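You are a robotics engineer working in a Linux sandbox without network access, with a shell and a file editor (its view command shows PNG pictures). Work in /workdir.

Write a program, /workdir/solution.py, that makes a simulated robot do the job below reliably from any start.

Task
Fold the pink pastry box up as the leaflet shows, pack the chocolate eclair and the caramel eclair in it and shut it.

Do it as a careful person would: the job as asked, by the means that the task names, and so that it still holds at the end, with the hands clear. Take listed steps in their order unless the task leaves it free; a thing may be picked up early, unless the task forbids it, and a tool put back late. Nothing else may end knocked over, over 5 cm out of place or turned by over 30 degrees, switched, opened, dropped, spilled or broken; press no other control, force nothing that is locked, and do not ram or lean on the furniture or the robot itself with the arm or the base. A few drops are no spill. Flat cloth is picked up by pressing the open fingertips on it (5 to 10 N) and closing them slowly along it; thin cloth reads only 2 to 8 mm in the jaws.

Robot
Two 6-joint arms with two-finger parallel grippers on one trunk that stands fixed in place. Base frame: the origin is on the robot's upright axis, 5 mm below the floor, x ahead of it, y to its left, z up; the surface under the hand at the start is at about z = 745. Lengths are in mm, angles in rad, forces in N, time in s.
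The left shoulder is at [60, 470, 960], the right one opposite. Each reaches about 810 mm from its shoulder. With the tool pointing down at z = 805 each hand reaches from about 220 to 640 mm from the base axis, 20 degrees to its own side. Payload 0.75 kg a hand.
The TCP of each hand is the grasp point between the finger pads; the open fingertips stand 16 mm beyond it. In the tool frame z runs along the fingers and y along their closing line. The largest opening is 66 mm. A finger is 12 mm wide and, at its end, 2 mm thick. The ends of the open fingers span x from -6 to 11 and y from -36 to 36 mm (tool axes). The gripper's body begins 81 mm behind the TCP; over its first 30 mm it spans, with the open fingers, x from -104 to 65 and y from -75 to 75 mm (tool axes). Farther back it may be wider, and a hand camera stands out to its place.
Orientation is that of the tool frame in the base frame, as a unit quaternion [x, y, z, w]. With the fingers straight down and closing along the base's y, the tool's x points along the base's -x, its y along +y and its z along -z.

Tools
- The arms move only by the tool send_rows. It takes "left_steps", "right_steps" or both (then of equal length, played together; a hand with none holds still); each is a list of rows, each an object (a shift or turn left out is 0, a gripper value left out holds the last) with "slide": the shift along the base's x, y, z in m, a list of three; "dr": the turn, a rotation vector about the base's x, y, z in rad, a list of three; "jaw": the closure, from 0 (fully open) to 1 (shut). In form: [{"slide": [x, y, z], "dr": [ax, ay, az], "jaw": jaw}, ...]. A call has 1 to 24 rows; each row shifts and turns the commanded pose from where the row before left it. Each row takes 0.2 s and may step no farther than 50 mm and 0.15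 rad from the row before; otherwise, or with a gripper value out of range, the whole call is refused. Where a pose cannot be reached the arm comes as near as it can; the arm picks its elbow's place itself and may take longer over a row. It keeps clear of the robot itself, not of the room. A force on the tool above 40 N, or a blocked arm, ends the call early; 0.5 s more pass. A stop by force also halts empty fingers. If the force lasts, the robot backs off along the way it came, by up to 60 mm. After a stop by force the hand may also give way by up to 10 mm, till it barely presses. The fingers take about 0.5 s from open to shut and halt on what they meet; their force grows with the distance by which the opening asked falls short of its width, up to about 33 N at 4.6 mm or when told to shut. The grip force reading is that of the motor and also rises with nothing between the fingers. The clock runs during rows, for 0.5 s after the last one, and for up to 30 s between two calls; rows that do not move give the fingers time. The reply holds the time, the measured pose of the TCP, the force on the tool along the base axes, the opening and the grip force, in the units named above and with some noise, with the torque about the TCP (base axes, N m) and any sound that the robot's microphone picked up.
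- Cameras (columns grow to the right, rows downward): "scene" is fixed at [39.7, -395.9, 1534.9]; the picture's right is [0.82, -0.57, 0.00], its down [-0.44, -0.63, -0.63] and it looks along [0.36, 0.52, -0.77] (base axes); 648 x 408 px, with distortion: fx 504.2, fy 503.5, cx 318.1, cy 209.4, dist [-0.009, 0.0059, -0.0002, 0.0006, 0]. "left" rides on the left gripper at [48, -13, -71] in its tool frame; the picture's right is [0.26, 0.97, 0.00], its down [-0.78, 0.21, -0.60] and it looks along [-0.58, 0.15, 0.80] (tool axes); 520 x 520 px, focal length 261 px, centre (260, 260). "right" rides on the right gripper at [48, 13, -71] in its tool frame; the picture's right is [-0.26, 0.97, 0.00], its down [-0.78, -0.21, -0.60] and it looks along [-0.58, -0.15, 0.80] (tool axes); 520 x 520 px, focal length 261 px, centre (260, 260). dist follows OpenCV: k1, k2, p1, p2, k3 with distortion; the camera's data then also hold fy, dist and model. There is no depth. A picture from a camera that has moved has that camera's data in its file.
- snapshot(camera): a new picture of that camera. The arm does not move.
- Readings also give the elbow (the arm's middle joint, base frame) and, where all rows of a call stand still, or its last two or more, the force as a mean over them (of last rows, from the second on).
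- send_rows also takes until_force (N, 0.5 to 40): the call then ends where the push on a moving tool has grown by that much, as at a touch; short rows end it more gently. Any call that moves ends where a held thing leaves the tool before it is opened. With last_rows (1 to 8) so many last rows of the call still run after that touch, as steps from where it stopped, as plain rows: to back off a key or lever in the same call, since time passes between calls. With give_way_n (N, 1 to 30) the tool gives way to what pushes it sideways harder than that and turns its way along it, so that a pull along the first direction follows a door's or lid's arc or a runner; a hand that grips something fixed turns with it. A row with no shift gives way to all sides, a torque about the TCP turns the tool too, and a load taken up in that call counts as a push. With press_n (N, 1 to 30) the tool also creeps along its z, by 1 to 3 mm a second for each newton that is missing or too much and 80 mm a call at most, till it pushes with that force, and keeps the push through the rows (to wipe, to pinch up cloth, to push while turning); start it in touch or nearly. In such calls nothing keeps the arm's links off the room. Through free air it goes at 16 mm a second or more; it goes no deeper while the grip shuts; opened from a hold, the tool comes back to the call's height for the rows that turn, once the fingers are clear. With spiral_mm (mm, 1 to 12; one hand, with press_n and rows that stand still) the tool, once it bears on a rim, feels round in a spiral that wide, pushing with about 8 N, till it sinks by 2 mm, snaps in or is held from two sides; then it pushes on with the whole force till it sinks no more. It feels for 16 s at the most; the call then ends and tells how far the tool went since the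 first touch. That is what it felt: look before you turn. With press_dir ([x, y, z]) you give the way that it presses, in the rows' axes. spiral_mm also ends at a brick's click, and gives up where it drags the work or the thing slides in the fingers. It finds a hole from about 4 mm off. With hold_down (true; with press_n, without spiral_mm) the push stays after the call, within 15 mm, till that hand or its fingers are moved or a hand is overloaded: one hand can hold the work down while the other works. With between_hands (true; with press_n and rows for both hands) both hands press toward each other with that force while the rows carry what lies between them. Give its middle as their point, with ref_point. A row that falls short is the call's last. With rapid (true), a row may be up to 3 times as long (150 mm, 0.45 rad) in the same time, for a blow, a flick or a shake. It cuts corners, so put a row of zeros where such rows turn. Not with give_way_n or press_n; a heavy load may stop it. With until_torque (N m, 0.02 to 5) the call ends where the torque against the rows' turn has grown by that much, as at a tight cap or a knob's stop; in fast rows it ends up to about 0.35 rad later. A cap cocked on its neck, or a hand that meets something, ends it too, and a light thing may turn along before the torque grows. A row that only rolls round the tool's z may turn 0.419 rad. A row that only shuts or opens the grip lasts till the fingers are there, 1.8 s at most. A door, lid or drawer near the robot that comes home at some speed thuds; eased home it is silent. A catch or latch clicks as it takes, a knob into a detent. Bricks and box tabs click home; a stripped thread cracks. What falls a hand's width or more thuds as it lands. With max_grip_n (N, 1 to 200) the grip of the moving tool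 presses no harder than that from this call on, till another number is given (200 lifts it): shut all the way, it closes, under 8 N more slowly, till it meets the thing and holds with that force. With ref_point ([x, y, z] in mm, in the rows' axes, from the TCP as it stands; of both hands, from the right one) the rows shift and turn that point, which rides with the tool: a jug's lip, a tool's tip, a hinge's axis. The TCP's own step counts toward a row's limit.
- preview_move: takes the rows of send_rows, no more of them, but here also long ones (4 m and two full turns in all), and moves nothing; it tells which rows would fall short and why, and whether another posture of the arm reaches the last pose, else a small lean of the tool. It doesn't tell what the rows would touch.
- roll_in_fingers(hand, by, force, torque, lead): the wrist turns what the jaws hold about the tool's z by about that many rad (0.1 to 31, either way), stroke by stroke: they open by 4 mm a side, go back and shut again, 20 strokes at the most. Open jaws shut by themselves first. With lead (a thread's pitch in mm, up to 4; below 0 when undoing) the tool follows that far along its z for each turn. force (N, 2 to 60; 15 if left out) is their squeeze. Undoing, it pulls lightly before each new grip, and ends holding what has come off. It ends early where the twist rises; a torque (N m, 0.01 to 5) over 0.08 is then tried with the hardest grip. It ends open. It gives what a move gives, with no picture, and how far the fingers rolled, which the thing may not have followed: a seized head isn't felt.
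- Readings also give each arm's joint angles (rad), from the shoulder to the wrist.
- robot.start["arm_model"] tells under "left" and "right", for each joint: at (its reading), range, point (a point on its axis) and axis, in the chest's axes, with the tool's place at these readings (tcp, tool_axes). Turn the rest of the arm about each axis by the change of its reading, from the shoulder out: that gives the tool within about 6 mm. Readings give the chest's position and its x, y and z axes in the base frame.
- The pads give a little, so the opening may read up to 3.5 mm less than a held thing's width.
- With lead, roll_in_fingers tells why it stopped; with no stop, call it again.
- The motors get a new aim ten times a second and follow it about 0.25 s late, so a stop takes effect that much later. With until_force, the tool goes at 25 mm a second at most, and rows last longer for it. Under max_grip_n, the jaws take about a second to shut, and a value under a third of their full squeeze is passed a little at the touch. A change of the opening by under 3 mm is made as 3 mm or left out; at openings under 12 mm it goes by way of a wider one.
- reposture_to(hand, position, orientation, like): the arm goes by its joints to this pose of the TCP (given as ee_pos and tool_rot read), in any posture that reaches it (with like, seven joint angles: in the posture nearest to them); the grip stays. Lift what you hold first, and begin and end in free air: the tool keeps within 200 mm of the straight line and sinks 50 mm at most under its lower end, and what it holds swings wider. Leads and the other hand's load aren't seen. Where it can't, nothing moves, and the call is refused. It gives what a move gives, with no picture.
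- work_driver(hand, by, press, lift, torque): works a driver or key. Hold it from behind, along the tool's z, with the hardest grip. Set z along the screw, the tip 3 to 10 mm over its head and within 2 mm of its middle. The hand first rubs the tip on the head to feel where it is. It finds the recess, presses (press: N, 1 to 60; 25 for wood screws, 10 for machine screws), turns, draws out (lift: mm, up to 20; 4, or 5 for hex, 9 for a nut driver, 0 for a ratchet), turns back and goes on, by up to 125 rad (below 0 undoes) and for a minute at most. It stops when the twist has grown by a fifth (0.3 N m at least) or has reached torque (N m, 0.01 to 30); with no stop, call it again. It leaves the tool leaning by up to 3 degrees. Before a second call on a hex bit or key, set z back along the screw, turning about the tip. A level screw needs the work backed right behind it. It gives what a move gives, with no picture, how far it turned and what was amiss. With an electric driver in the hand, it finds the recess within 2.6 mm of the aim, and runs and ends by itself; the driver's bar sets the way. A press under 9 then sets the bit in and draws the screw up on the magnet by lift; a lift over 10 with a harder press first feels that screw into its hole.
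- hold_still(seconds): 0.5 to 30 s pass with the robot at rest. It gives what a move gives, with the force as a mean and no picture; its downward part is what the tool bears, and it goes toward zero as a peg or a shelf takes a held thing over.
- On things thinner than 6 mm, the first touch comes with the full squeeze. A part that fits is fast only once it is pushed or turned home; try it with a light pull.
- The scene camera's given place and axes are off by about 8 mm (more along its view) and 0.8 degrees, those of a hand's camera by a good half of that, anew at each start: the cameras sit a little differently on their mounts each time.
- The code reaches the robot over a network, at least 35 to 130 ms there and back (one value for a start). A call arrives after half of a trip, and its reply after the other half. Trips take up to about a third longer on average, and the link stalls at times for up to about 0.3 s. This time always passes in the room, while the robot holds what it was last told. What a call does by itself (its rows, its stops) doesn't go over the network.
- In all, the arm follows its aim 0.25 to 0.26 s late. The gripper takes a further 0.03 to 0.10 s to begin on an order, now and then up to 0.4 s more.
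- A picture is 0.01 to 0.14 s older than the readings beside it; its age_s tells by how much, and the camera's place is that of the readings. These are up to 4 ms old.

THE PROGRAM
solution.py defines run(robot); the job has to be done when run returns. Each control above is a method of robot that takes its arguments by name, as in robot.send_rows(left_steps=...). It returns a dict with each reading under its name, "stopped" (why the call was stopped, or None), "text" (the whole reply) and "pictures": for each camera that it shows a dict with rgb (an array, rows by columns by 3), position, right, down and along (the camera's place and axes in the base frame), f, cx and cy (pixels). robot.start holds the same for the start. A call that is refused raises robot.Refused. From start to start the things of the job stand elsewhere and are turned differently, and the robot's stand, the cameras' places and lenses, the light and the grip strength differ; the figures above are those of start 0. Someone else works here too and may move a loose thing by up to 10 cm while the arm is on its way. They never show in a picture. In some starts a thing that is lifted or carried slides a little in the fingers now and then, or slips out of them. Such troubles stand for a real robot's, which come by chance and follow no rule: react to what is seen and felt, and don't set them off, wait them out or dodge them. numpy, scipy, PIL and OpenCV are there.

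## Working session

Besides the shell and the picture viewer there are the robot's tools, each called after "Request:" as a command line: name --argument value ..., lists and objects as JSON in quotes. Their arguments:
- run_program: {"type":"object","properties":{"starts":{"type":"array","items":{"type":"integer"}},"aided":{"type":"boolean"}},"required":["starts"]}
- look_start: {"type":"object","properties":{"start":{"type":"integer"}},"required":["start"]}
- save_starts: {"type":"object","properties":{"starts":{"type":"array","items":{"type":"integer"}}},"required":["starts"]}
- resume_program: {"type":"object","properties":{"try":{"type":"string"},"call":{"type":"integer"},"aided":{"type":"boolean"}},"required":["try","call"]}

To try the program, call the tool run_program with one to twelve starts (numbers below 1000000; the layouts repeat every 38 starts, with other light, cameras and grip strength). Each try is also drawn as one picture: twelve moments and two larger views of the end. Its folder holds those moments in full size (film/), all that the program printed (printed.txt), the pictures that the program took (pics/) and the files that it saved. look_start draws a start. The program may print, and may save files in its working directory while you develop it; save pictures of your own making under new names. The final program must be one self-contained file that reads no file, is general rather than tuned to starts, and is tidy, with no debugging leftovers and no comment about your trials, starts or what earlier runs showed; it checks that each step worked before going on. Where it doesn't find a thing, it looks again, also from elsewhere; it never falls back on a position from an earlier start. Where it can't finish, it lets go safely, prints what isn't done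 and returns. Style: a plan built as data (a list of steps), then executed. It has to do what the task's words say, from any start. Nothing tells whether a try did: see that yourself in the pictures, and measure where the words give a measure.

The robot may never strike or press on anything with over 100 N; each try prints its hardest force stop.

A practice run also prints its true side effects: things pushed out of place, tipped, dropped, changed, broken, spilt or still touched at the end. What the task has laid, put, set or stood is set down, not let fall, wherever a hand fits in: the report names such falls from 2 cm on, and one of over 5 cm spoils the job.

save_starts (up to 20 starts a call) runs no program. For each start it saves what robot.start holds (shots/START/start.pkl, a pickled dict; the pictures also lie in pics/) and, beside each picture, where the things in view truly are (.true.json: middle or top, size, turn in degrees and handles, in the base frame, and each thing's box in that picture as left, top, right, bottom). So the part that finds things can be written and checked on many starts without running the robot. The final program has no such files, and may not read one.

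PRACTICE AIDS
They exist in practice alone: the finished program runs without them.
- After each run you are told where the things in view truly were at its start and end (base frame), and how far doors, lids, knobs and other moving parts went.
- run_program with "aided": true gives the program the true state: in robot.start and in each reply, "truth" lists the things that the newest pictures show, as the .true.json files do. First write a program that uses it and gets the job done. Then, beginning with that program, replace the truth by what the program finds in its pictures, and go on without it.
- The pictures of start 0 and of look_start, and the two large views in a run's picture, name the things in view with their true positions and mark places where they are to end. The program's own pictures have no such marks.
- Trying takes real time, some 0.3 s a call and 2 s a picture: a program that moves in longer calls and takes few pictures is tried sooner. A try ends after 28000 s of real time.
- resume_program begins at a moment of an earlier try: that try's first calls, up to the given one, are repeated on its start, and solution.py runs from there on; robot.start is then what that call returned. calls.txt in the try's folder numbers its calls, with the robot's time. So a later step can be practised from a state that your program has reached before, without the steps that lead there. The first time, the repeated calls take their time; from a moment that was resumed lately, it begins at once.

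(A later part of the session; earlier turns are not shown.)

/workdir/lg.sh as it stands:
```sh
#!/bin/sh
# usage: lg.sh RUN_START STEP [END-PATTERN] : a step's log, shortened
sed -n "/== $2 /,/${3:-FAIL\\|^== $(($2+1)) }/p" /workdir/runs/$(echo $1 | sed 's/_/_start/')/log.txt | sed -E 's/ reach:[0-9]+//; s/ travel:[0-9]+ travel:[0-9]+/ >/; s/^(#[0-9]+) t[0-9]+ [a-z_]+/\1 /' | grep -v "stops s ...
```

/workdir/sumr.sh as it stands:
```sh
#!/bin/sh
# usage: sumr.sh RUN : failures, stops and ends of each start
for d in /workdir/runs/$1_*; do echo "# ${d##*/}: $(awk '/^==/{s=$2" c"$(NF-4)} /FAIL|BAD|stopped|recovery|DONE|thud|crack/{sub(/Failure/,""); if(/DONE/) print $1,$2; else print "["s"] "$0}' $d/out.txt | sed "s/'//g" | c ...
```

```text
truly, at the start (base frame, mm): pink pastry box middle [307.0, 107.0, 748.0], turned -53.0 degrees; chocolate eclair middle [332.0, -311.0, 763.0], turned 170.0 degrees; pink pastry box inside top [311.0, 109.0, 749.0], turned -53.0 degrees; caramel eclair middle [342.0, -236.0, 763.0], turned 174.0 degrees; pink pastry box back wall middle [371.0, 154.0, 748.0], turned to -0.0 degrees (shut 90.0, open 0.0); pink pastry box right outer wall middle [374.0, 18.0, 748.0], turned to -0.0 degrees (shut 90.0, open 0.0); pink pastry box right back ear middle [431.0, 72.0, 748.0], turned to 0.0 degrees (shut 90.0, open 0.0); pink pastry box front wall middle [245.0, 59.0, 748.0], turned to 0.0 degrees (shut 90.0, open 0.0); pink pastry box right wall top middle [393.0, -7.0, 748.0], turned to -0.0 degrees (shut 90.0, open 0.0); pink pastry box right front ear middle [307.0, -22.0, 748.0], turned to -0.0 degrees (shut 90.0, open 0.0); pink pastry box left outer wall middle [241.0, 195.0, 748.0], turned to -0.0 degrees (shut 90.0, open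 0.0); pink pastry box left back ear middle [308.0, 235.0, 748.0], turned to 0.0 degrees (shut 90.0, open 0.0); pink pastry box lid middle [432.0, 201.0, 748.0], turned to -0.0 degrees (shut 90.0, open 0.0); pink pastry box right lid wing middle [488.0, 128.0, 748.0], turned to 0.0 degrees (shut 90.0, open 0.0); pink pastry box right inner wall middle [411.0, -31.0, 748.0], turned to -0.0 degrees (shut 90.0, open 0.0); pink pastry box left front ear middle [184.0, 142.0, 748.0], turned to -0.0 degrees (shut 90.0, open 0.0)
truly, at the end (base frame, mm): pink pastry box middle [311.0, 53.0, 748.0], turned -79.0 degrees; chocolate eclair middle [332.0, -311.0, 763.0], turned 170.0 degrees; pink pastry box inside top [315.0, 53.0, 750.0], turned -79.0 degrees; caramel eclair middle [342.0, -236.0, 763.0], turned 174.0 degrees; pink pastry box right outer wall middle [332.0, -56.0, 748.0], turned to 0.0 degrees (shut 90.0, open 0.0); pink pastry box right front ear middle [254.0, -62.0, 748.0], turned to 0.0 degrees (shut 90.0, open 0.0); pink pastry box right wall top middle [338.0, -87.0, 748.0], turned to -0.0 degrees (shut 90.0, open 0.0); pink pastry box right inner wall middle [343.0, -116.0, 748.0], turned to 0.0 degrees (shut 90.0, open 0.0); pink pastry box front wall middle [234.0, 38.0, 748.0], turned to 0.0 degrees (shut 90.0, open 0.0); pink pastry box right back ear middle [407.0, -34.0, 748.0], turned to 0.1 degrees (shut 90.0, open 0.0); pink pastry box back wall middle [389.0, 67.0, 748.0], turned to -0.0 degrees (shut 90.0, open 0.0); pink pastry box right lid wing middle [483.0, -9.0, 748.0], turned to 0.1 degrees (shut 90.0, open 0.0); pink pastry box left front ear middle [216.0, 139.0, 748.0], turned to 0.0 degrees (shut 90.0, open 0.0); pink pastry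 box left outer wall middle [291.0, 162.0, 748.0], turned to 0.0 degrees (shut 90.0, open 0.0); pink pastry box lid middle [465.0, 81.0, 748.0], turned to 0.0 degrees (shut 90.0, open 0.0); pink pastry box left back ear middle [369.0, 167.0, 748.0], turned to 0.1 degrees (shut 90.0, open 0.0)
truly, parts that move: pink pastry box back wall turns from 90 (shut) to 0 (open) degrees: -0 at the start, -0 to -0 on the way, -0 at the end; pink pastry box right outer wall turns from 90 (shut) to 0 (open) degrees: -0 at the start, -0 to -0 on the way, 0 at the end; pink pastry box right back ear turns from 90 (shut) to 0 (open) degrees: 0 at the start, 0 to 0.1 on the way, 0.1 at the end; pink pastry box front wall turns from 90 (shut) to 0 (open) degrees: 0 at the start, 0 to 0 on the way, 0 at the end; pink pastry box right wall top turns from 90 (shut) to 0 (open) degrees: -0 at the start, -0 to 0.1 on the way, -0 at the end; pink pastry box right front ear turns from 90 (shut) to 0 (open) degrees: -0 at the start, -0 to -0 on the way, 0 at the end; pink pastry box left outer wall turns from 90 (shut) to 0 (open) degrees: -0 at the start, -0 to -0 on the way, 0 at the end; pink pastry box left back ear turns from 90 (shut) to 0 (open) degrees: 0 at the start, 0 to 0.1 on the way, 0.1 at the end
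```

```bash
cd /workdir; ./sumr.sh 064 220
```

```text
# 064_start118: [7 c156] #176 raise_front:123 stopped : stopped in row 20 (left hand): the held thing left the tool; the commanded pose is now the measured one
DONE t966
# 064_start121: [13 c259] look#295 fold_side:284 look:184 8s BAD err[-3 1]0 lt=90/81 li=90/98
[13 c259] look#299 fold_side:284 look:184 28s BAD err[-3 1]0 lt=90/81 li=90/98
[20 c490] FAIL (the lid jams) [swing_lid:359]
[20 c490] look#510 recover:46 look:178 10s BAD err[149 104]-133 lid=8/-18 flap=75/69 lt=90/81 li=90/99 rt=90/85 ri=90/94 rw=106/101
[20 c490] look#514 recover:46 look:184 12s BAD err[149 104]-133 lid=8/-18 flap=75/69 lt=90/81 li=90/99 rt=90/85 ri=90/94 rw=106/101
[20 c490] look#519 recover:46 look:184 9s BAD err[149 104]-133 lid=8/-18 flap=75/69 lt=90/81 li=90/99 rt=90/85 ri=90/94 rw=106/101
[20 c490] look#524 recover:46 look:184 13s BAD err[149 104]-133 lid=8/-18 flap=75/69 lt=90/81 li=90/99 rt=90/85 ri=90/94 rw=106/101
[20 c490] look#529 recover:46 look:184 9s BAD err[149 104]-133 lid=8/-18 flap=75/69 lt=90/81 li=90/99 rt=90/85 ri=90/94 rw=106/101
[20 c490] look#535 recover:46 look:184 12s BAD err[149 104]-133 lid=8/-18 flap=75/69 lt=90/81 li=90/99 rt=90/85 ri=90/94 rw=106/101
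[20 c490] look#542 recover:46 look:184 9s BAD err[149 104]-133 lid=8/-18 flap=75/69 lt=90/81 li=90/99 rt=90/85 ri=90/94 rw=106/101
[20 c490] recovery [None, (the box does not look as it should)]
[20 c490] FAIL (the left hand has no hold of the folded wing (opening 0.0)) [swing_lid:354, bend_flap_in:338, present_lid:309, hold_lid:132, check_grip:83]
[20 c490] look#557 recover:46 look:178 10s BAD err[149 104]-133 lid=8/-18 flap=75/69 lt=90/81 li=90/99 rt=90/85 ri=90/94 rw=106/101
[20 c490] look#561 recover:46 look:184 12s BAD err[149 104]-133 lid=8/-18 flap=75/69 lt=90/81 li=90/99 rt=90/85 ri=90/94 rw=106/101
[20 c490] look#566 recover:46 look:184 9s BAD err[149 104]-133 lid=8/-18 flap=75/69 lt=90/81 li=90/99 rt=90/85 ri=90/94 rw=106/101
[20 c490] look#571 recover:46 look:184 14s BAD err[149 104]-133 lid=8/-18 flap=75/69 lt=90/81 li=90/99 rt=90/85 ri=90/94 rw=106/101
[20 c490] look#576 recover:46 look:184 10s BAD err[149 104]-133 lid=8/-18 flap=75/69 lt=90/81 li=90/99 rt=90/85 ri=90/94 rw=106/101
[20 c490] look#582 recover:46 look:184 13s BAD err[149 104]-133 lid=8/-18 flap=75/69 lt=90/81 li=90/99 rt=90/85 ri=90/94 rw=106/101
[20 c490] look#589 recover:46 look:184 10s BAD err[149 104]-133 lid=8/-18 flap=75/69 lt=90/81 li=90/99 rt=90/85 ri=90/94 rw=106/101
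[20 c490] recovery [None, (the box does not look as it should)]
[20 c490] FAIL (the left hand has no hold of the folded wing (opening 0.0)) [swing_lid:354, bend_flap_in:338, present_lid:309, hold_lid:132, check_grip:83]
# 064_start123: [7 c163] #183 raise_front:123 stopped : stopped in row 20 (left hand): the held thing left the tool; the commanded pose is now the measured one
DONE t973
# 064_start124: [7 c166] #185 raise_front:123 stopped : stopped in row 19 (left hand): the held thing left the tool; the commanded pose is now the measured one
[15 c351] look#371 pack:90 0s BAD err[4 0]-1 lt=90/85 li=90/94 rt=90/80 ri=90/99
[15 c351] look#381 pack:103 look:178 1s BAD err[4 0]-1 lt=90/85 li=90/94 rt=90/80 ri=90/99
[16 c387] look#397 pack:90 1s BAD err[4 0]-1 lt=90/85 li=90/94 rt=90/80 ri=90/99
[16 c387] look#407 pack:103 look:178 1s BAD err[4 3]-1 lt=90/85 li=90/94 rt=90/80 ri=90/99
[16 c387] look#411 pack:103 look:184 1s BAD err[4 3]-1 lt=90/85 li=90/94 rt=90/80 ri=90/99
DONE t957
# 064_start125: [7 c154] #173 raise_front:123 stopped : stopped in row 18 (left hand): the held thing left the tool; the commanded pose is now the measured one
[7 c154] FAIL (the front crease stands at 75 degrees) [raise_front:137, require:10]
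[7 c154] recovery [None, None]
[16 c397] look#407 pack:90 0s BAD err[0 5]0
DONE t1000
# 064_start126: [7 c173] #193 raise_front:123 stopped : stopped in row 16 (left hand): the held thing left the tool; the commanded pose is now the measured one
DONE t1048
# 064_start127: DONE t921
# 064_start128: [7 c147] #166 raise_front:123 stopped : stopped in row 19 (left hand): the held thing left the tool; the commanded pose is now the measured one
DONE t899
# 064_start130: [7 c154] #174 raise_front:123 stopped : stopped in row 14 (left hand): the held thing left the tool; the commanded pose is now the measured one
[15 c341] look#359 pack:90 1s BAD err[-1 -5]0 lt=90/86 rt=90/84 ri=90/95
DONE t990
# 064_start131: [7 c156] #176 raise_front:123 stopped : stopped in row 17 (left hand): the held thing left the tool; the commanded pose is now the measured one
[15 c343] look#363 pack:90 1s BAD err[1 2]0
[16 c375] look#385 pack:90 1s BAD err[1 2]-0
DONE t928
# 064_start132: [20 c504] FAIL (the lid crease stands at 47 degrees) [swing_lid:365, require:10]
[20 c504] recovery [None, None]
[20 c504] look#550 swing_lid:364 look:178 4s BAD err[-4 -22]-1 lid=86/57 flap=92/50 lt=90/81 li=90/98 rt=90/86
[20 c504] FAIL (the lid crease stands at 122 degrees) [swing_lid:365, require:10]
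[20 c504] recovery [None, None]
[20 c504] FAIL (the lid crease stands at 125 degrees) [swing_lid:365, require:10]
# 064_start135: [6 c117] FAIL Refused(it found no way there; nothing moved) [raise_back:76, grip_wing:53, pin_down:88, reach:57, travel:60, travel:247, swing:179, play:76, play:128, anchor:81, call:35, call:68, _answer:54]
[6 c117] recovery [None, None]
[6 c117] FAIL Refused(it found no way there; nothing moved) [raise_back:76, grip_wing:53, pin_down:88, reach:57, travel:60, travel:247, swing:179, play:76, play:128, anchor:81, call:35, call:68, _answer:54]
[6 c117] recovery [None, None]
[6 c117] FAIL Refused(it found no way there; nothing moved) [raise_back:76, grip_wing:53, pin_down:88, reach:57, travel:60, travel:247, swing:179, play:76, play:128, anchor:81, call:35, call:68, _answer:54]
```

```bash
cd /workdir && ./lg.sh 064_121 20 | cut -c1-230 | head -24; echo; ./lg.sh 064_132 20 | cut -c1-230 | head -24; echo;  ./lg.sh 064_131 20 | cut -c1-230 | head -24
```

```text
== 20 lower the lid call 490 t983 at [380 -1]-92
#491 :354 bend_flap_in:340 > | l[-49 61 113] e[-0.8 -1.7 1] F[-3 -4 4] g5.2 r[5 75 190] e[0 2.1 -1] F[-1 0 1] g54.0
#492 :354 bend_flap_in:341 | r[7 50 141] e[1.9 2 -1.4] F[3 -6 4] g54.0 flap=105
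#493 :354 bend_flap_in:344 | l[-48 53 114] e[0 0.1 0.9] F[1 6 -4] g5.2 r[7 35 141] e[2 2.8 0.1] F[-4 8 0] g54.0 box[381 -4 -92 0] d[3 2] lid=-2
#494 :354 bend_flap_in:346 let_go:150 | l[-110 27 113] e[0.3 -0.3 1.9] F[3 5 -4] g65.5 r[6 34 141] e[1.4 1.5 -0] F[-4 7 1] g54.4 lw=104 flap=100
#495 :354 bend_flap_in:347 | l[-160 -19 151] e[0.3 1.3 0.8] F[2 5 -3] g65.5
look#498 swing_lid:354 bend_flap_in:349 6s sh0.58 n227 moved[-1 -0]-1 err[-4 -2]-1 lt=90/81 li=90/98 rt=90/85 ri=90/94 rw=106/101
#499 :356 | r[6 27 136] e[0.8 5.4 8.6] F[-3 8 4] g46.2 box[355 -2 -93 0] d[3 -24] lid=-15 flap=116
FAIL Failure('the lid jams') ['swing_lid:359']

== 20 lower the lid call 504 t940 at [382 -1]-91
#505 :354 bend_flap_in:340 > | r[5 84 190] e[0.2 -1 1.9] F[-0 0 1] g54.1
#506 :354 bend_flap_in:341 | r[5 57 145] e[0.4 1.2 2] F[4 -7 4] g54.5 flap=98
#507 :354 bend_flap_in:344 | l[-49 46 111] e[-1.8 0.1 -1.4] F[2 6 -4] g5.0 r[5 33 144] e[0.4 0.5 3.2] F[-4 7 -1] g54.1 lid=3
#508 :354 bend_flap_in:346 let_go:150 | l[-109 26 109] e[0.6 -1.4 -2.3] F[3 5 -5] g65.7 box[383 -5 -92 0] d[4 1] lw=104 flap=96
#509 :354 bend_flap_in:347 | l[-159 -21 148] e[0.8 -0.7 -2] F[3 5 -5] g65.7
look#512 swing_lid:354 bend_flap_in:349 1s sh0.88 n184 moved[2 2]-1 err[-2 1]1 lt=90/81 li=90/98 rt=90/86
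#513 :356 | r[3 14 132] e[-1.5 -0.8 7.9] F[-4 5 1] g45.5 lid=15 flap=104
#514 :356 | r[4 0 121] e[-0.9 -1.7 6] F[-4 4 1] g45.5 lid=27
#515 :356 | r[5 -11 109] e[-0.2 -2.1 4.7] F[-3 3 2] g45.5 box[384 -7 -92 0] d[4 -0] lid=39 flap=108
#516 :356 | r[4 -20 93] e[-0.8 -2.3 2.1] F[1 -1 5] g45.9 box[386 -7 -92 0] d[4 2] lid=53
#517 :356 | r[4 -23 82] e[-1.4 0.2 6.3] F[-1 1 7] g45.9 box[389 -6 -92 0] d[3 5] B=91 lid=60 flap=106
#518 :360 | r[2 -25 91] e[-2.5 12.4 25.5] F[12 -4 23] g56.8 B=89 F=86 lid=64 flap=98
#519 :361 |
#520 :363 | r[7 -37 117] e[2 0.1 1.9] F[-0 2 -3] g56.8 box[379 -9 -93 0] d[6 -5] B=91 F=89 lid=45 flap=62
look#523 swing_lid:364 look:178 0s sh0.84 n163 moved[4 -5]-1 err[-2 -0]0 lt=90/81 li=90/98 rt=90/86
FAIL Failure('the lid crease stands at 47 degrees') ['swing_lid:365', 'require:10']

== 20 lower the lid call 469 t861 at [381 -1]-91
#470 :354 bend_flap_in:340 > | r[5 84 189] e[0.5 -0.3 0.3] F[-0 2 3] g54.0
#471 :354 bend_flap_in:341 | r[5 56 144] e[0.1 0.2 1.5] F[4 -7 2] g54.0 flap=100
#472 :354 bend_flap_in:344 | l[-44 46 111] e[1.5 0.4 -1.6] F[3 6 -4] g5.6 r[5 32 141] e[0.1 -0.6 0.5] F[-5 8 -1] g54.0 lid=4
#473 :354 bend_flap_in:346 let_go:150 | l[-109 29 109] e[1.1 1.8 -2] F[4 5 -4] g65.7 box[382 0 -92 0] d[-1 1] lw=104
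#474 :354 bend_flap_in:347 | l[-158 -18 148] e[1.6 2.3 -1.8] F[2 6 -4] g65.7 r[5 31 141] e[-0.4 -1.7 0.3] F[-4 8 -1] g54.0
look#477 swing_lid:354 bend_flap_in:349 0s sh0.77 n313 moved[1 2]-0 err[2 1]1
#478 :356 | r[3 14 130] e[-1.6 -0.7 5.7] F[-5 5 2] g44.0 lid=16 flap=109
#479 :356 | r[3 -0 119] e[-1.6 -2.1 3.9] F[-5 6 2] g44.0 lid=28
#480 :356 | r[3 -11 107] e[-1.9 -2.6 2.7] F[-4 4 1] g44.0 lid=40 flap=112
#481 :356 | r[3 -20 93] e[-1.6 -3 2.2] F[-4 2 1] g44.1 lid=52
#482 :356 | r[4 -25 77] e[-0.8 -2.5 1] F[-2 1 4] g44.2 box[384 -1 -92 0] d[-1 1] lid=65 flap=109
#483 :360 | r[7 -39 61] e[2 -2.2 -3.9] F[3 -4 6] g56.0 lid=91 flap=88
#484 :361 |
#485 :363 | r[6 -39 113] e[0.8 -1.3 -1.8] F[0 -1 -4] g56.1
look#488 swing_lid:364 look:178 4s sh0.70 n213 moved[1 1]-0 err[1 1]0 lid=86/91
== 21 press the lid shut call 489 t888 at [384 -3]-92
```

```bash
cd /workdir && sed -n 1,250p src/c_rig.py
```

```text
# ---------------------------------------------------------------- motion

LEVERS = vec(500, 500, 450, 200, 220, 120)
WEIGHTS = vec(1, 1, 1, 100, 100, 100)
GIVE = 0.3
DETOURS = vec((0, 0, 50), (0, 0, 120), (0, 70, 20), (-40, 70, 90), (-40, 150, 60), (0, 120, 200))


class Failure(Exception):
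    """A step could not be done."""


Key = namedtuple("Key", "T gap force", defaults=(None, (0, 0, 0)))
Key.__doc__ = "A fingertip pose, the opening there (None: as before) and the force that the hand exerts."


def closure(gap):
    return float(np.clip(1 - gap / OPEN, 0, 1))


def row_number(text):
    found = re.search(r"rows? (\d+)", str(text))
    return max(1, int(found.group(1))) if found else 1


def shortest_route(spans, passable):
    """The nodes along the shortest way from node 0 to node 1, or None."""
    routes, reached = [(0, 0, [0])], set()
    while routes:
        _, length, route = heapq.heappop(routes)
        if route[-1] in reached or len(route) > 1 and not passable(*route[-2:]):
            continue
        if route[-1] == 1:
            return route
        reached.add(route[-1])
        for i in set(range(len(spans))) - reached:
            heapq.heappush(routes, (length + spans[route[-1], i] + spans[i, 1], length + spans[route[-1], i], route + [i]))
    return None


class Rig:
    """Moves the fingertips of both hands along true poses, making up for the joints' friction."""

    def __init__(self, robot):
        self.robot = robot
        self.reply = robot.start
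        self.arms = {hand: Arm(hand) for hand in HANDS}
        self.aim, self.command, self.adrift = {}, {}, set()
        self.drag = {hand: np.zeros(6) for hand in HANDS}
        self.force = {hand: np.zeros(3) for hand in HANDS}
        self.opening = {hand: OPEN for hand in HANDS}
        self.loads = {hand: [] for hand in HANDS}
        self.sounds = []
        self.lose_track()

    def note(self, reply):
        self.reply = reply
        self.sounds += [str(value) for key, value in reply.items() if "sound" in key or "heard" in key]

    def joints(self, hand):
        listed = np.delete(self.reply[hand + "_joint angles"], 2)
        read = pose(self.reply[hand + "_ee_pos"], Rotation.from_quat(self.reply[hand + "_tool_rot"]).as_matrix())
        points, axes = joint_lines(hand, listed)
        J = np.hstack([np.cross(axes, read[:3, 3] - points), axes]).T * WEIGHTS[:, None]
        miss = difference(read, forward(hand, listed)) * WEIGHTS
        return listed + np.linalg.solve(J.T @ J + 900 * np.eye(6), J.T @ miss)

    def tip(self, hand):
        return self.arms[hand].tip(self.joints(hand))

    def goal(self, hand):
        return self.arms[hand].tip(self.aim[hand])

    def gap(self, hand):
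        return self.reply[hand + "_finger_gap"]

    def anchor(self, hand, q, T):
        """Gives the arm an absolute command, so that the rows that follow start from a known pose."""
        self.note(self.robot.reposture_to(hand=hand, position=T[:3, 3].tolist(), like=np.insert(q, 2, 0).tolist(),
                                          orientation=Rotation.from_matrix(T[:3, :3]).as_quat().tolist()))
        self.aim[hand], self.command[hand] = q, T
        self.adrift.discard(hand)

    def at_rest(self, hand):
        """The joint readings, and the command that keeps the arm there."""
        q = self.joints(hand)
        return q, forward(hand, q - 0.75 * SAG * weight_torques(hand, q))

    def lose_track(self, hands=HANDS):
        for hand in hands:
            self.aim[hand], self.command[hand] = self.at_rest(hand)
            self.adrift.add(hand)

    def row(self, hand, q, gap, force):
        J = jacobian(hand, q) * WEIGHTS[:, None]
        loaded = q + SOFTNESS * (force @ J[:3]) / 1000
        change = q - self.aim[hand] + np.linalg.solve(J.T @ J + 25 * np.eye(6), GIVE * (force - self.force[hand]) @ J[:3])
        if self.force[hand][2] == force[2] < -5 and np.abs(q - self.aim[hand]).max() < 1e-4:
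            change[1] = 0
        self.drag[hand], self.force[hand] = np.clip(self.drag[hand] + change / 0.001, -1, 1), force
        weight = weight_torques(hand, q)
        T = forward(hand, loaded + (FRICTION + LOAD_FRICTION * np.abs(weight)) * self.drag[hand] - SAG * weight)
        step = difference(T, self.command[hand])
        step /= max(1, np.linalg.norm(step[:3]) / 49, np.linalg.norm(step[3:]) / 0.148)
        old = self.command[hand]
        self.aim[hand], self.command[hand] = q, pose(old[:3, 3] + step[:3], rot(step[3:]) @ old[:3, :3])
        self.opening[hand] = gap
        return {"slide": (step[:3] / 1000).tolist(), "dr": step[3:].tolist(), "jaw": closure(gap)}

    def play(self, paths):
        """Plays one (joints, opening, force) a row for each hand; a hand without a path holds still."""
        moving, count = list(paths), max(len(path) for path in paths.values())
        paths = {hand: paths.get(hand) or [(self.aim[hand], self.opening[hand], self.force[hand])] * count for hand in HANDS}
        done = 0
        while done < count:
            rows = {hand: [(self.row(hand, *state), self.aim[hand], self.command[hand]) for state in path[done:done + 24]]
                    for hand, path in paths.items()}
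            self.note(self.robot.send_rows(**{hand + "_steps": [row[0] for row in rows[hand]] for hand in HANDS}))
            short = [row_number(value) for key, value in self.reply.items() if "out of reach" in key]
            if self.reply["stopped"]:
                done += self.rows_before_stop()
            elif short:
                # A row through a straight wrist can fall short; the arm gets past it by its joints.
                self.lose_track(moving)
                for hand in moving:
                    self.anchor(hand, *rows[hand][min(short) - 1][1:])
                done += min(short)
            else:
                done += 24

    def rows_before_stop(self):
        """Card that slips out of the jaws doesn't end a move; any other stop does."""
        why = self.reply["stopped"]
        self.lose_track()
        if "left the tool" not in why:
            raise Failure(why)
        return row_number(why)

    def trace(self, tracks, speed=60, rows=1):
        """Moves each hand along straight lines through its keys, at a speed in mm a second. The hands keep in step."""
        tracks = {hand: [Key(self.goal(hand), self.opening[hand], self.force[hand]), *keys] for hand, keys in tracks.items()}
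        turn, lengths = min(0.12, 0.04 + speed / 1000), []
        for keys in tracks.values():
            lengths.append([0])
            for i, (T, gap, force) in enumerate(keys[1:]):
                last, step = keys[i], difference(T, keys[i].T)
                keys[i + 1] = Key(T, last.gap if gap is None else gap, vec(*force))
                lengths[-1].append(max(np.linalg.norm(step[:3]) / (0.2 * speed), np.linalg.norm(step[3:]) / turn,
                                       abs(keys[i + 1].gap - last.gap) / 9, np.linalg.norm(force - last.force) / 5, 1e-3))
        marks = np.cumsum(np.max(lengths, 0))
        moments = np.interp(np.linspace(0, marks[-1], max(rows, int(np.ceil(marks[-1]))) + 1)[1:], marks, range(len(marks)))
        paths = {hand: [(self.aim[hand],)] for hand in tracks}
        for moment in moments:
            states, i = {}, min(int(moment), len(marks) - 2)
            for hand, keys in tracks.items():
                a, b, t, last = keys[i], keys[i + 1], moment - i, paths[hand][-1][0]
                q, miss = self.arms[hand].follow(blend(a.T, b.T, t), last)
                if np.linalg.norm(miss[:3]) > 2 or np.linalg.norm(miss[3:]) > 0.3:
                    raise Failure(f"the {hand} hand cannot reach {b.T[:3, 3].round()}")
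                states[hand] = last, q, a.gap + (b.gap - a.gap) * t, a.force + (b.force - a.force) * t
            pieces = 1 + int(max(np.abs(q - last).max() for last, q, _, _ in states.values()) / 0.25)
            for hand, (last, q, gap, force) in states.items():
                paths[hand] += [(between, gap, force) for between in np.linspace(last, q, pieces + 1)[1:]]
        self.play({hand: path[1:] for hand, path in paths.items()})

    def swing(self, hand, postures, gap):
        """Moves an arm by its joints through the given joint vectors. The jaws narrow before that, or widen after it."""
        narrow = min(gap, self.opening[hand])
        path = [self.aim[hand]] * (1 + round((self.opening[hand] - narrow) / 30))
        for q in postures:
            poses = [forward(hand, p) for p in np.linspace(path[-1], q, 13)]
            steps = np.array([difference(b, a) for a, b in zip(poses, poses[1:])]) * 12
            count = max(1, np.linalg.norm(steps[:, :3], axis=1).max() / 30, np.linalg.norm(steps[:, 3:], axis=1).max() / 0.135,
                        np.abs(q - path[-1]).max() / 0.2)
            path += [*np.linspace(path[-1], q, int(np.ceil(count)) + 1)[1:], q]
        rows = [(q, narrow) for q in path[1:-1]] + [(path[-1], gap)] * (1 + int((gap - narrow) / 40))
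        self.play({hand: [(*row, np.zeros(3)) for row in rows]})

    def wait(self, seconds):
        self.play({LEFT: [(self.aim[LEFT], self.opening[LEFT], self.force[LEFT])] * round(seconds / 0.2)})

    def grip(self, hand, gap, newtons):
        """Sets one hand's opening, and the most that its fingers may squeeze from now on."""
        self.opening[hand] = gap
        self.note(self.robot.send_rows(**{hand + "_steps": [{"jaw": closure(gap)}]}, max_grip_n=newtons))
        if self.reply["stopped"]:
            self.rows_before_stop()

    def lag(self, hand):
        return apart(self.tip(hand), self.goal(hand))

    def posture(self, hand, tip, later=()):
        """The joint readings for a pose from which the later poses can be followed best."""
        arm = self.arms[hand]

        def strain(q):
            cost = 0.05 * (q[3]**2 + 0.5 * q[5]**2 + np.abs(q - self.aim[hand]).max())
            for a, b in zip([tip, *later], later):
                steps = 1 + int(np.abs(difference(b, a) * WEIGHTS).max() / 20)
                for t in np.linspace(0, 1, steps + 1)[1:]:
                    last, (q, miss) = q, arm.follow(blend(a, b, t), q)
                    cost += ((q - last)**2).sum() + np.linalg.norm(miss * WEIGHTS) / 10
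            return cost

        ends = arm.postures(tip)
        if not ends:
            raise Failure(f"the {hand} hand cannot reach {tip[:3, 3].round()}")
        return min(ends, key=strain)

    def clearance(self, hand, q, gap, obstacles, table):
        """How far a hand, its load and its forearm stay from obstacle points, from the table and from the robot's stand."""
        T = self.arms[hand].tip(q)
        parts = hand_parts(hand, T, gap) + [(solid, T) for solid in self.loads[hand]]
        own = points_of(parts)
        elbow, wrist, _ = links(hand, q)
        along = np.clip((obstacles - elbow) @ (wrist - elbow) / FOREARM**2, 0, 1)
        forearm = np.linalg.norm(obstacles - elbow - along[:, None] * (wrist - elbow), axis=1).min() - 35
        return min(distance_to(parts, obstacles).min(), forearm, STAND.distance(own).min(), own[:, 2].min() - table)

    def travel(self, hand, end, gap, obstacles, table):
        """Takes an arm to a posture by the shortest clear way through a few raised or withdrawn ones."""
        if hand in self.adrift:
            self.anchor(hand, *self.at_rest(hand))
        arm, start = self.arms[hand], self.aim[hand]
        narrow = min(gap, self.opening[hand])
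        tight = [(arm.tip(q), self.clearance(hand, q, narrow, obstacles, table)) for q in (start, end)]

        def free(a, b, slack):
            for q in np.linspace(a, b, 3 + int(np.abs((b - a) * LEVERS).max() / 10))[1:]:
                away = [(room, apart(arm.tip(q), T)) for T, room in tight]
                needed = min(15, *(max(room - 1.5 + 0.1 * d, min(6, room - 3 + 0.4 * d)) for room, d in away))
                if self.clearance(hand, q, narrow, obstacles, table) < needed - slack:
                    return False
            return True

        nodes = [start, end]
        for q in np.linspace(start, end, 3):
            T = arm.tip(q)
            for shift in [-50 * T[:3, 2], *(DETOURS * (1, SIDE[hand], 1))]:
                nodes.append(np.clip(arm.follow(pose(shift) @ T, q)[0], JOINT_LOW + 0.04, JOINT_HIGH - 0.04))
        spans = np.linalg.norm((np.array(nodes)[:, None] - nodes) * LEVERS, axis=2) + 30
        for slack in (0, 5, 11):
            route = shortest_route(spans, lambda i, j: free(nodes[i], nodes[j], slack))
            if route:
                return self.swing(hand, [nodes[i] for i in route[1:]], gap)
        raise Failure(f"the {hand} hand finds no clear way to {arm.tip(end)[:3, 3].round()}")
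```

```bash
cd /workdir && ./lg.sh 064_135 6 | cut -c1-420 | head -24; grep -c "out of reach" runs/06[34]_*/out.txt | tr '\n' ' '; grep -n "def \|^class " src/a_kin.py
```

```text
== 6 fold up the back wall call 117 t222 at [317 60]-79
#118 :76 grip_wing:51 pin_down:88 > | l[-223 47 247] e[1.6 -0.5 -0.4] F[1 2 -4] g66.0 r[46 156 22] e[0.8 1.3 -0] F[5 -6 2] g0.0
#119 :76 grip_wing:51 pin_down:89 | r[45 156 7] e[0 1.5 0.7] F[7 -7 20] g0.0
#120 :76 grip_wing:52 pry_up:40 pry:23 > | l[-93 164 76] e[0.3 -0.5 -0.6] F[-6 -5 1] g66.0
look#123 raise_back:76 grip_wing:52 pry_up:40 pry:24 look:178 0s sh0.91 n195 moved[-1 0]0 err[-7 5]1
#124 :76 grip_wing:52 pry_up:40 pry:25 > | l[-93 165 27] e[0.5 -0.3 -0.1] F[1 1 3] g66.0
#125 :76 grip_wing:52 pry_up:40 pry:26 | l[-91 164 7] e[-0.9 -1.4 0.1] F[-6 -5 3] g66.0
#126 :76 grip_wing:52 pry_up:40 pry:28 | l[-85 162 7] e[0.2 -2.5 0.2] F[-13 -5 6] g66.0 r[46 156 7] e[-0.1 1.8 0.6] F[11 -6 19] g0.0 box[313 54 -79 0] d[6 -5]
#127 :76 grip_wing:52 pry_up:40 pry:29 | l[-85 162 11] e[-0.3 -2.7 -3.8] F[-10 -1 -5] g66.0 lw=5
#128 :76 grip_wing:52 pry_up:40 pry:31 | l[-76 163 35] e[-3.3 -1.9 -3.4] F[-13 -5 3] g66.0 lw=38
#129 :76 grip_wing:52 pry_up:40 pry:32 | l[-93 165 25] e[0.3 -0.1 -2.1] F[6 7 -3] g66.0 r[46 156 7] e[-0.2 1.6 0.9] F[1 -1 20] g0.0 lw=17
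#130 :76 grip_wing:52 pry_up:42 | l[-104 165 85] e[-0.5 -0.1 -2.8] F[-0 -1 -4] g66.0
look#133 raise_back:76 grip_wing:52 pry_up:43 look:178 0s sh0.89 n181 moved[-0 0]-0 err[-6 5]1
#134 :76 grip_wing:53 pin_down:86 let_go:140 | r[46 155 31] e[0.1 0.3 -0.8] F[-6 8 -4] g0.0 box[311 53 -79 0] d[7 -7]
#135 :76 grip_wing:53 pin_down:88 > | r[59 -17 22] e[-0.6 5.3 -0.2] F[-5 4 -4] g0.0
#135 raise_back:76 grip_wing:53 pin_down:88 > right hand out of reach, approached as far as the arm can : row 10 (row 10: the arm would meet the robot's body; short by 5.0 mm and 0.0 rad)
FAIL Refused('it found no way there; nothing moved') ['raise_back:76', 'grip_wing:53', 'pin_down:88', 'reach:57', 'travel:60', 'travel:247', 'swing:179', 'play:76', 'play:128', 'anchor:81', 'call:35',
runs/063_start103/out.txt:0 runs/063_start104/out.txt:0 runs/063_start109/out.txt:0 runs/063_start76/out.txt:1 runs/063_start77/out.txt:0 runs/063_start78/out.txt:0 runs/063_start81/out.txt:0 runs/063_start82/out.txt:0 runs/063_start84/out.txt:0 runs/063_start91/out.txt:0 runs/063_start96/out.txt:0 runs/063_start98/out.txt:0 runs/064_start118/out.txt:0 runs/064_start121/out.txt:0 runs/064_start123/out.txt:0 runs/064_start124/out.txt:1 runs/064_start125/out.txt:0 runs/064_start126/out.txt:1 runs/064_start127/out.txt:1 runs/064_start128/out.txt:0 runs/064_start130/out.txt:0 runs/064_start131/out.txt:0 runs/064_start132/out.txt:1 runs/064_start135/out.txt:4 20:def vec(*values):
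27:def unit(v):
32:def rot(v):
36:def rotvec(R):
40:def rot_y(a):
44:def rot_z(a):
48:def pose(p=(0, 0, 0), R=np.eye(3)):
54:def nudge(x):
58:def inv(T):
62:def apply(T, points):
66:def difference(A, B):
71:def apart(A, B):
75:def blend(A, B, t):
80:def slid(place, x, y, turn):
84:def yaw_of(T):
88:def wrap(a):
92:def axes_from(z, x):
98:def cos(degrees):
102:def sin(degrees):
106:def tool(heading, tilt, camera_side):
111:def rolled_tool(heading, tilt, roll):
130:def shoulder(hand):
134:def heading_to(hand, point):
138:def links(hand, q):
149:def forward(hand, q):
153:def inverse(hand, T):
168:def joint_lines(hand, q):
179:def weight_torques(hand, q):
190:def jacobian(hand, q):
196:def nominal_mount(hand):
201:class Arm:
204:    def __init__(self, hand):
210:    def tip(self, q):
213:    def camera(self, q):
216:    def postures(self, tip, margin=0.04):
224:    def follow(self, tip, last):
```

```bash
cd /workdir && cat src/f_bench.py
```

```text
# ---------------------------------------------------------------- the work bench

MIDDLE = vec(400, 80, 745)
VANTAGES = (((0, 8, 0, 150), (-35, 35, 60, 110), (-10, 45, 140, 150), (10, 35, -80, 110), (10, 25, -140, 80), (60, 15, -40, 170)),
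            ((0, 12, -70, 110), (-30, 55, -100, 130), (10, 45, -150, 110), (-40, 30, 10, 90), (10, 40, 80, 90), (-25, 50, 140, 130)))
LOOKOUTS = ((0, 20, -70, 150), (0, 8, 0, 190), (-20, 45, 140, 190))


class Bench:
    """What is known about the table, the box and the robot's own errors, and the looks that keep it up to date."""

    def __init__(self, robot):
        self.robot = robot
        self.rig = Rig(robot)
        self.place = pose(MIDDLE)
        self.angles = dict.fromkeys(NAMES[1:], 0.0)
        self.scene = given_pose(robot.start["pictures"]["scene"])
        self.surveys = []
        self.shots = []
        self.doubts = {}
        self.sighting = None
        self.table = None
        self.tray = None
        self.eclairs = {}
        self.packed = set()

    @property
    def height(self):
        return self.place[2, 3]

    def shoot(self, camera):
        """A picture with the readings that belong to it."""
        picture = self.robot.snapshot(camera=camera)["pictures"][camera]
        return camera, picture, {hand: (self.rig.joints(hand), self.rig.gap(hand)) for hand in HANDS}

    def develop(self, shot, hide_box=False):
        camera, picture, readings = shot
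        parts = [(STAND, np.eye(4))] + [(PANELS[name].solid, self.place @ T) for name, T in folded(self.angles).items() if hide_box]
        for hand, (q, gap) in readings.items():
            T = self.rig.arms[hand].tip(q)
            own = hand_parts(hand, T, gap)
            parts += own[:2] if hand == camera else own + limb_parts(hand, q)
            parts += [(solid, T) for solid in self.rig.loads[hand]]
        return View(picture, self.rig.arms[camera].camera(readings[camera][0]) if camera in HANDS else self.scene, parts)

    def view(self, camera, hide_box=False):
        return self.develop(self.shoot(camera), hide_box)

    def obstacles(self, hand):
        other = OTHER[hand]
        points = [box_points(self.place, self.angles), points_of(hand_parts(other, self.rig.goal(other), self.rig.gap(other)))]
        points += [apply(T, sheet(ECLAIR, 12) + (0, 0, ECLAIR[2] / 2)) for T in self.eclairs.values()]
        if self.table:
            points += [self.table.fence(self.height), apply(self.tray, sheet(TRAY, 20) + (0, 0, TRAY[2]))]
        return np.vstack(points)

    def travel(self, hand, T, gap=OPEN, later=()):
        self.rig.travel(hand, self.rig.posture(hand, T, later), gap, self.obstacles(hand), self.height)

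    def peer(self, hand, target, turn, tilt, roll, distance):
        """Points a hand's camera at a target between the open fingers, from farther back or above where it has to."""
        heading, arm, obstacles = heading_to(hand, target), self.rig.arms[hand], self.obstacles(hand)
        for back in range(0, 300, 20):
            for lean in (tilt, tilt / 2):
                R = rolled_tool(heading + turn * SIDE[hand], lean, roll * SIDE[hand])
                sight = R @ unit(TIP[:3, 3] - arm.mount[:3, 3] + (20, 0, 0))
                tip = target - distance * sight - back * vec(cos(heading), sin(heading), -0.3)
                T = pose(tip, rot(0.7 * np.cross(sight, unit(target - tip))) @ R)
                if any(q[2] < 2.6 and self.rig.clearance(hand, q, OPEN, obstacles, self.height) > 25 for q in arm.postures(T, 0.1)):
                    self.travel(hand, T)
                    return True
        return False

    def sight_blank(self, view, reach, turn):
        """The flat blank as one camera sees it, or None."""
        play = (15, 0.012 if view.T is self.scene else 0.06)
        sighting = Sighting([view], scan_box([view], self.place, {}, reach, turn), {}, (1e-3, 1e-3, 1e-5), {}, play)
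        return sighting if sighting.share() > 0.75 and sighting.matched.sum() > 60 else None

    def find_blank(self):
        for target in MIDDLE + vec((0, 0, 0), (0, 170, 0), (0, -170, 0)):
            for hand in sorted(HANDS, key=lambda hand: self.rig.tip(hand)[1, 3] * SIDE[hand]):
                self.stand_by(hand, target)
            found = [s for s in (self.sight_blank(self.view(camera), 300, np.pi) for camera in ("scene", *HANDS)) if s]
            if found:
                seen = max(found, key=lambda s: s.matched.sum()).seen_at[0]
                self.place = pose((*seen[:2, 3], self.height), rot_z(yaw_of(seen)))
                return
        raise Failure("the flat box is not to be seen")

    def stand_by(self, hand, target=MIDDLE, aside=250):
        tip = vec(320, 40 + aside * SIDE[hand], 990)
        T = pose(tip, axes_from(target - tip - (0, 0, 500), shoulder(hand) - tip))
        if np.abs(difference(T, self.rig.goal(hand)) * WEIGHTS).max() > 1:
            self.travel(hand, T)

    def survey(self, vantages):
        """Shows the flat blank to both hands' cameras from several sides, and calibrates the arms and cameras by it."""
        shots = []
        for hand in HANDS:
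            own = [self.shoot(hand) for vantage in vantages if self.peer(hand, apply(self.place, (0, 45, 0)), *vantage)]
            self.stand_by(hand)
            shots += own + [self.shoot(hand)]
            if not self.surveys:
                self.rig.arms[hand].mount = finger_mount(hand, [picture for _, picture, _ in own])
        shots.append(self.shoot("scene"))
        self.calibrate(self.measure(shots))
        survey = self.calibrate(self.measure(shots))
        if any(sum(record[0] == hand for record in survey[1]) < 3 for hand in HANDS):
            raise Failure("the views of the flat box disagree")
        self.surveys.append(survey)
        self.shots = shots

    def measure(self, shots):
        """For each shot that shows the blank: the camera, the readings, the blank's pose in that camera and its weight."""
        records = []
        for shot in shots:
            view = self.develop(shot)
            sighting = self.sight_blank(view, 60, 0.16)
            if sighting:
                doubt = sighting.covariance[3:, 3:] + np.diag(np.repeat((0.3, 0.0015), 3)**2)
                records.append((shot[0], shot[2], inv(view.T) @ sighting.seen_at[0], np.linalg.cholesky(np.linalg.inv(doubt)).T))
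        return records

    def calibrate(self, records):
        """Fits the joints' offsets, the arms' footing and the blank's places to all surveys so far."""
        surveys = self.surveys + [(self.place, [record for record in records if record[0] in HANDS])]
        limits = np.tile(vec(0.02, 0.008, 0.008, 0.04, 0.025, 0.025, 3, 3, 3, 0.008, 0.008, 0.008), 2)

        def misses(x):
            for arm, own in zip(self.rig.arms.values(), x[:24].reshape(2, 12)):
                arm.offsets, arm.base = own[:6], pose(shoulder(arm.hand)) @ nudge(own[6:]) @ pose(-shoulder(arm.hand))
            out = [x[:24] / limits]
            for (place, seen), shift in zip(surveys, x[25:].reshape(-1, 3)):
                self.place = slid(pose((*place[:2, 3], x[24]), place[:3, :3]), *shift)
                out += [weight @ difference(inv(self.rig.arms[hand].camera(readings[hand][0]) @ M) @ self.place, np.eye(4))
                        for hand, readings, M, weight in seen]
            return np.concatenate(out)

        start = np.r_[np.zeros(24), self.height, np.zeros(3 * len(surveys))]
        fit = least_squares(misses, least_squares(misses, start, x_scale="jac").x, loss="soft_l1", x_scale="jac", max_nfev=25)
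        errors = np.linalg.norm(misses(fit.x)[24:].reshape(-1, 6), axis=1)
        for camera, _, M, _ in records:
            if camera == "scene":
                self.scene = self.place @ inv(M)
        return self.place, [record for error, record in zip(errors[::-1], surveys[-1][1][::-1]) if error < 6]

    def expect(self, doubt, angles):
        """Takes note of where creases should have come to rest, give or take so many degrees."""
        self.angles.update(angles)
        self.doubts.update(dict.fromkeys(angles, doubt))

    def settle(self, *names):
        """Takes note of creases that are held at right angles from now on."""
        for name in names:
            self.angles[name] = 90
            self.doubts.pop(name, None)

    def glance(self, spread=4):
        """Updates the box's place and creases from what the cameras see now; tells whether they saw it well."""
        views = [self.view(camera) for camera in (*HANDS, "scene")]
        seen = Sighting(views, self.place, self.angles, (spread, spread, spread / 100), self.doubts)
        if seen.share() < 0.75:
            moved = Sighting(views, scan_box(views, self.place, self.angles, 120, 0.7), self.angles, (6, 6, 0.06), self.doubts)
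            seen = max(seen.reconsidered(), moved.reconsidered(), key=Sighting.merit)
        else:
            seen = seen.reconsidered()
        if seen.share() < 0.55 or max(seen.errors["x"], seen.errors["y"], 100 * seen.errors["turn"]) > 1.5:
            return False
        self.sighting, self.place, self.angles = seen, seen.place, seen.angles
        self.doubts = {name: np.hypot(seen.errors[name], 4) for name in self.doubts}
        return True

    def look(self, *hands, spread=4, anew=False):
        """Looks at the box from where the hands are and then, or at once if anew, from vantages of the named hands in turn."""
        if not anew and self.glance(spread):
            return
        for vantage in LOOKOUTS:
            for hand in hands:
                if OTHER[hand] in hands:
                    self.stand_by(OTHER[hand])
                if self.peer(hand, apply(self.place, (0, 20, 40)), *vantage) and self.glance(spread):
                    return
            self.doubts = {name: max(doubt, 20) for name, doubt in self.doubts.items()}
        raise Failure("the box does not look as it should")

    def look_at_tray(self):
        """Finds the tray and the eclairs on it from above, about where it was last seen."""
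        for roll in (0, -60, 60, 0):
            self.peer(RIGHT, self.tray[:3, 3], 0, 10, roll, 230)
            self.shots.append(self.shoot(RIGHT))
            view, before = self.develop(self.shots[-1], hide_box=True), self.tray
            seen = {kind: find_eclair(view, kind, pose(ON_TRAY) @ before, 130) for kind in KINDS if kind not in self.packed}
            self.eclairs = {kind: T for kind, T in seen.items() if T is not None}
            guesses = [(before, 20), (before, 120)]
            if len(self.eclairs) == 2:
                a, b = (T[:3, 3] - ON_TRAY for T in self.eclairs.values())
                guesses[0] = pose((a + b) / 2, axes_from(UP, a - b)), 20
            found = next((T for T in (find_tray(view, *guess) for guess in guesses) if T is not None), None)
            if found is not None:
                self.tray = found
                if apart(found, before) < 60:
                    return
        raise Failure("the tray is not to be seen")

    def locate_eclair(self, kind):
        """Looks for an eclair all over the table."""
        middle = pose(ON_TRAY + (430, -150, self.height))
        for aside in ((0, 0, 0), (-60, -180, 0), (60, 150, 0), (-120, 0, 0), (120, -100, 0)):
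            self.peer(RIGHT, middle[:3, 3] + aside, 0, 8, 0, 240)
            self.shots += [self.shoot(RIGHT), self.shoot("scene")]
            for shot in self.shots[-2:]:
                found = find_eclair(self.develop(shot, hide_box=True), kind, middle, 300)
                if found is not None:
                    return found
        raise Failure(f"the {kind} eclair is not to be seen")

    def map_table(self):
        """Finds the tray under the eclairs, the table's edges and the leaflet."""
        self.tray = self.locate_eclair("caramel") @ pose(-ON_TRAY, rot_z(np.pi / 2))
        self.look_at_tray()
        for target, roll in (((420, -250), -90), ((330, -380), 0), ((480, -380), -90)):
            if self.peer(RIGHT, vec(*target, self.height), 0, 10, roll, 230):
                self.shots.append(self.shoot(RIGHT))
        self.table = Table((self.develop(shot) for shot in self.shots), self.height,
                           [box_points(self.place, {}), apply(self.tray, sheet(TRAY, 8))])
```

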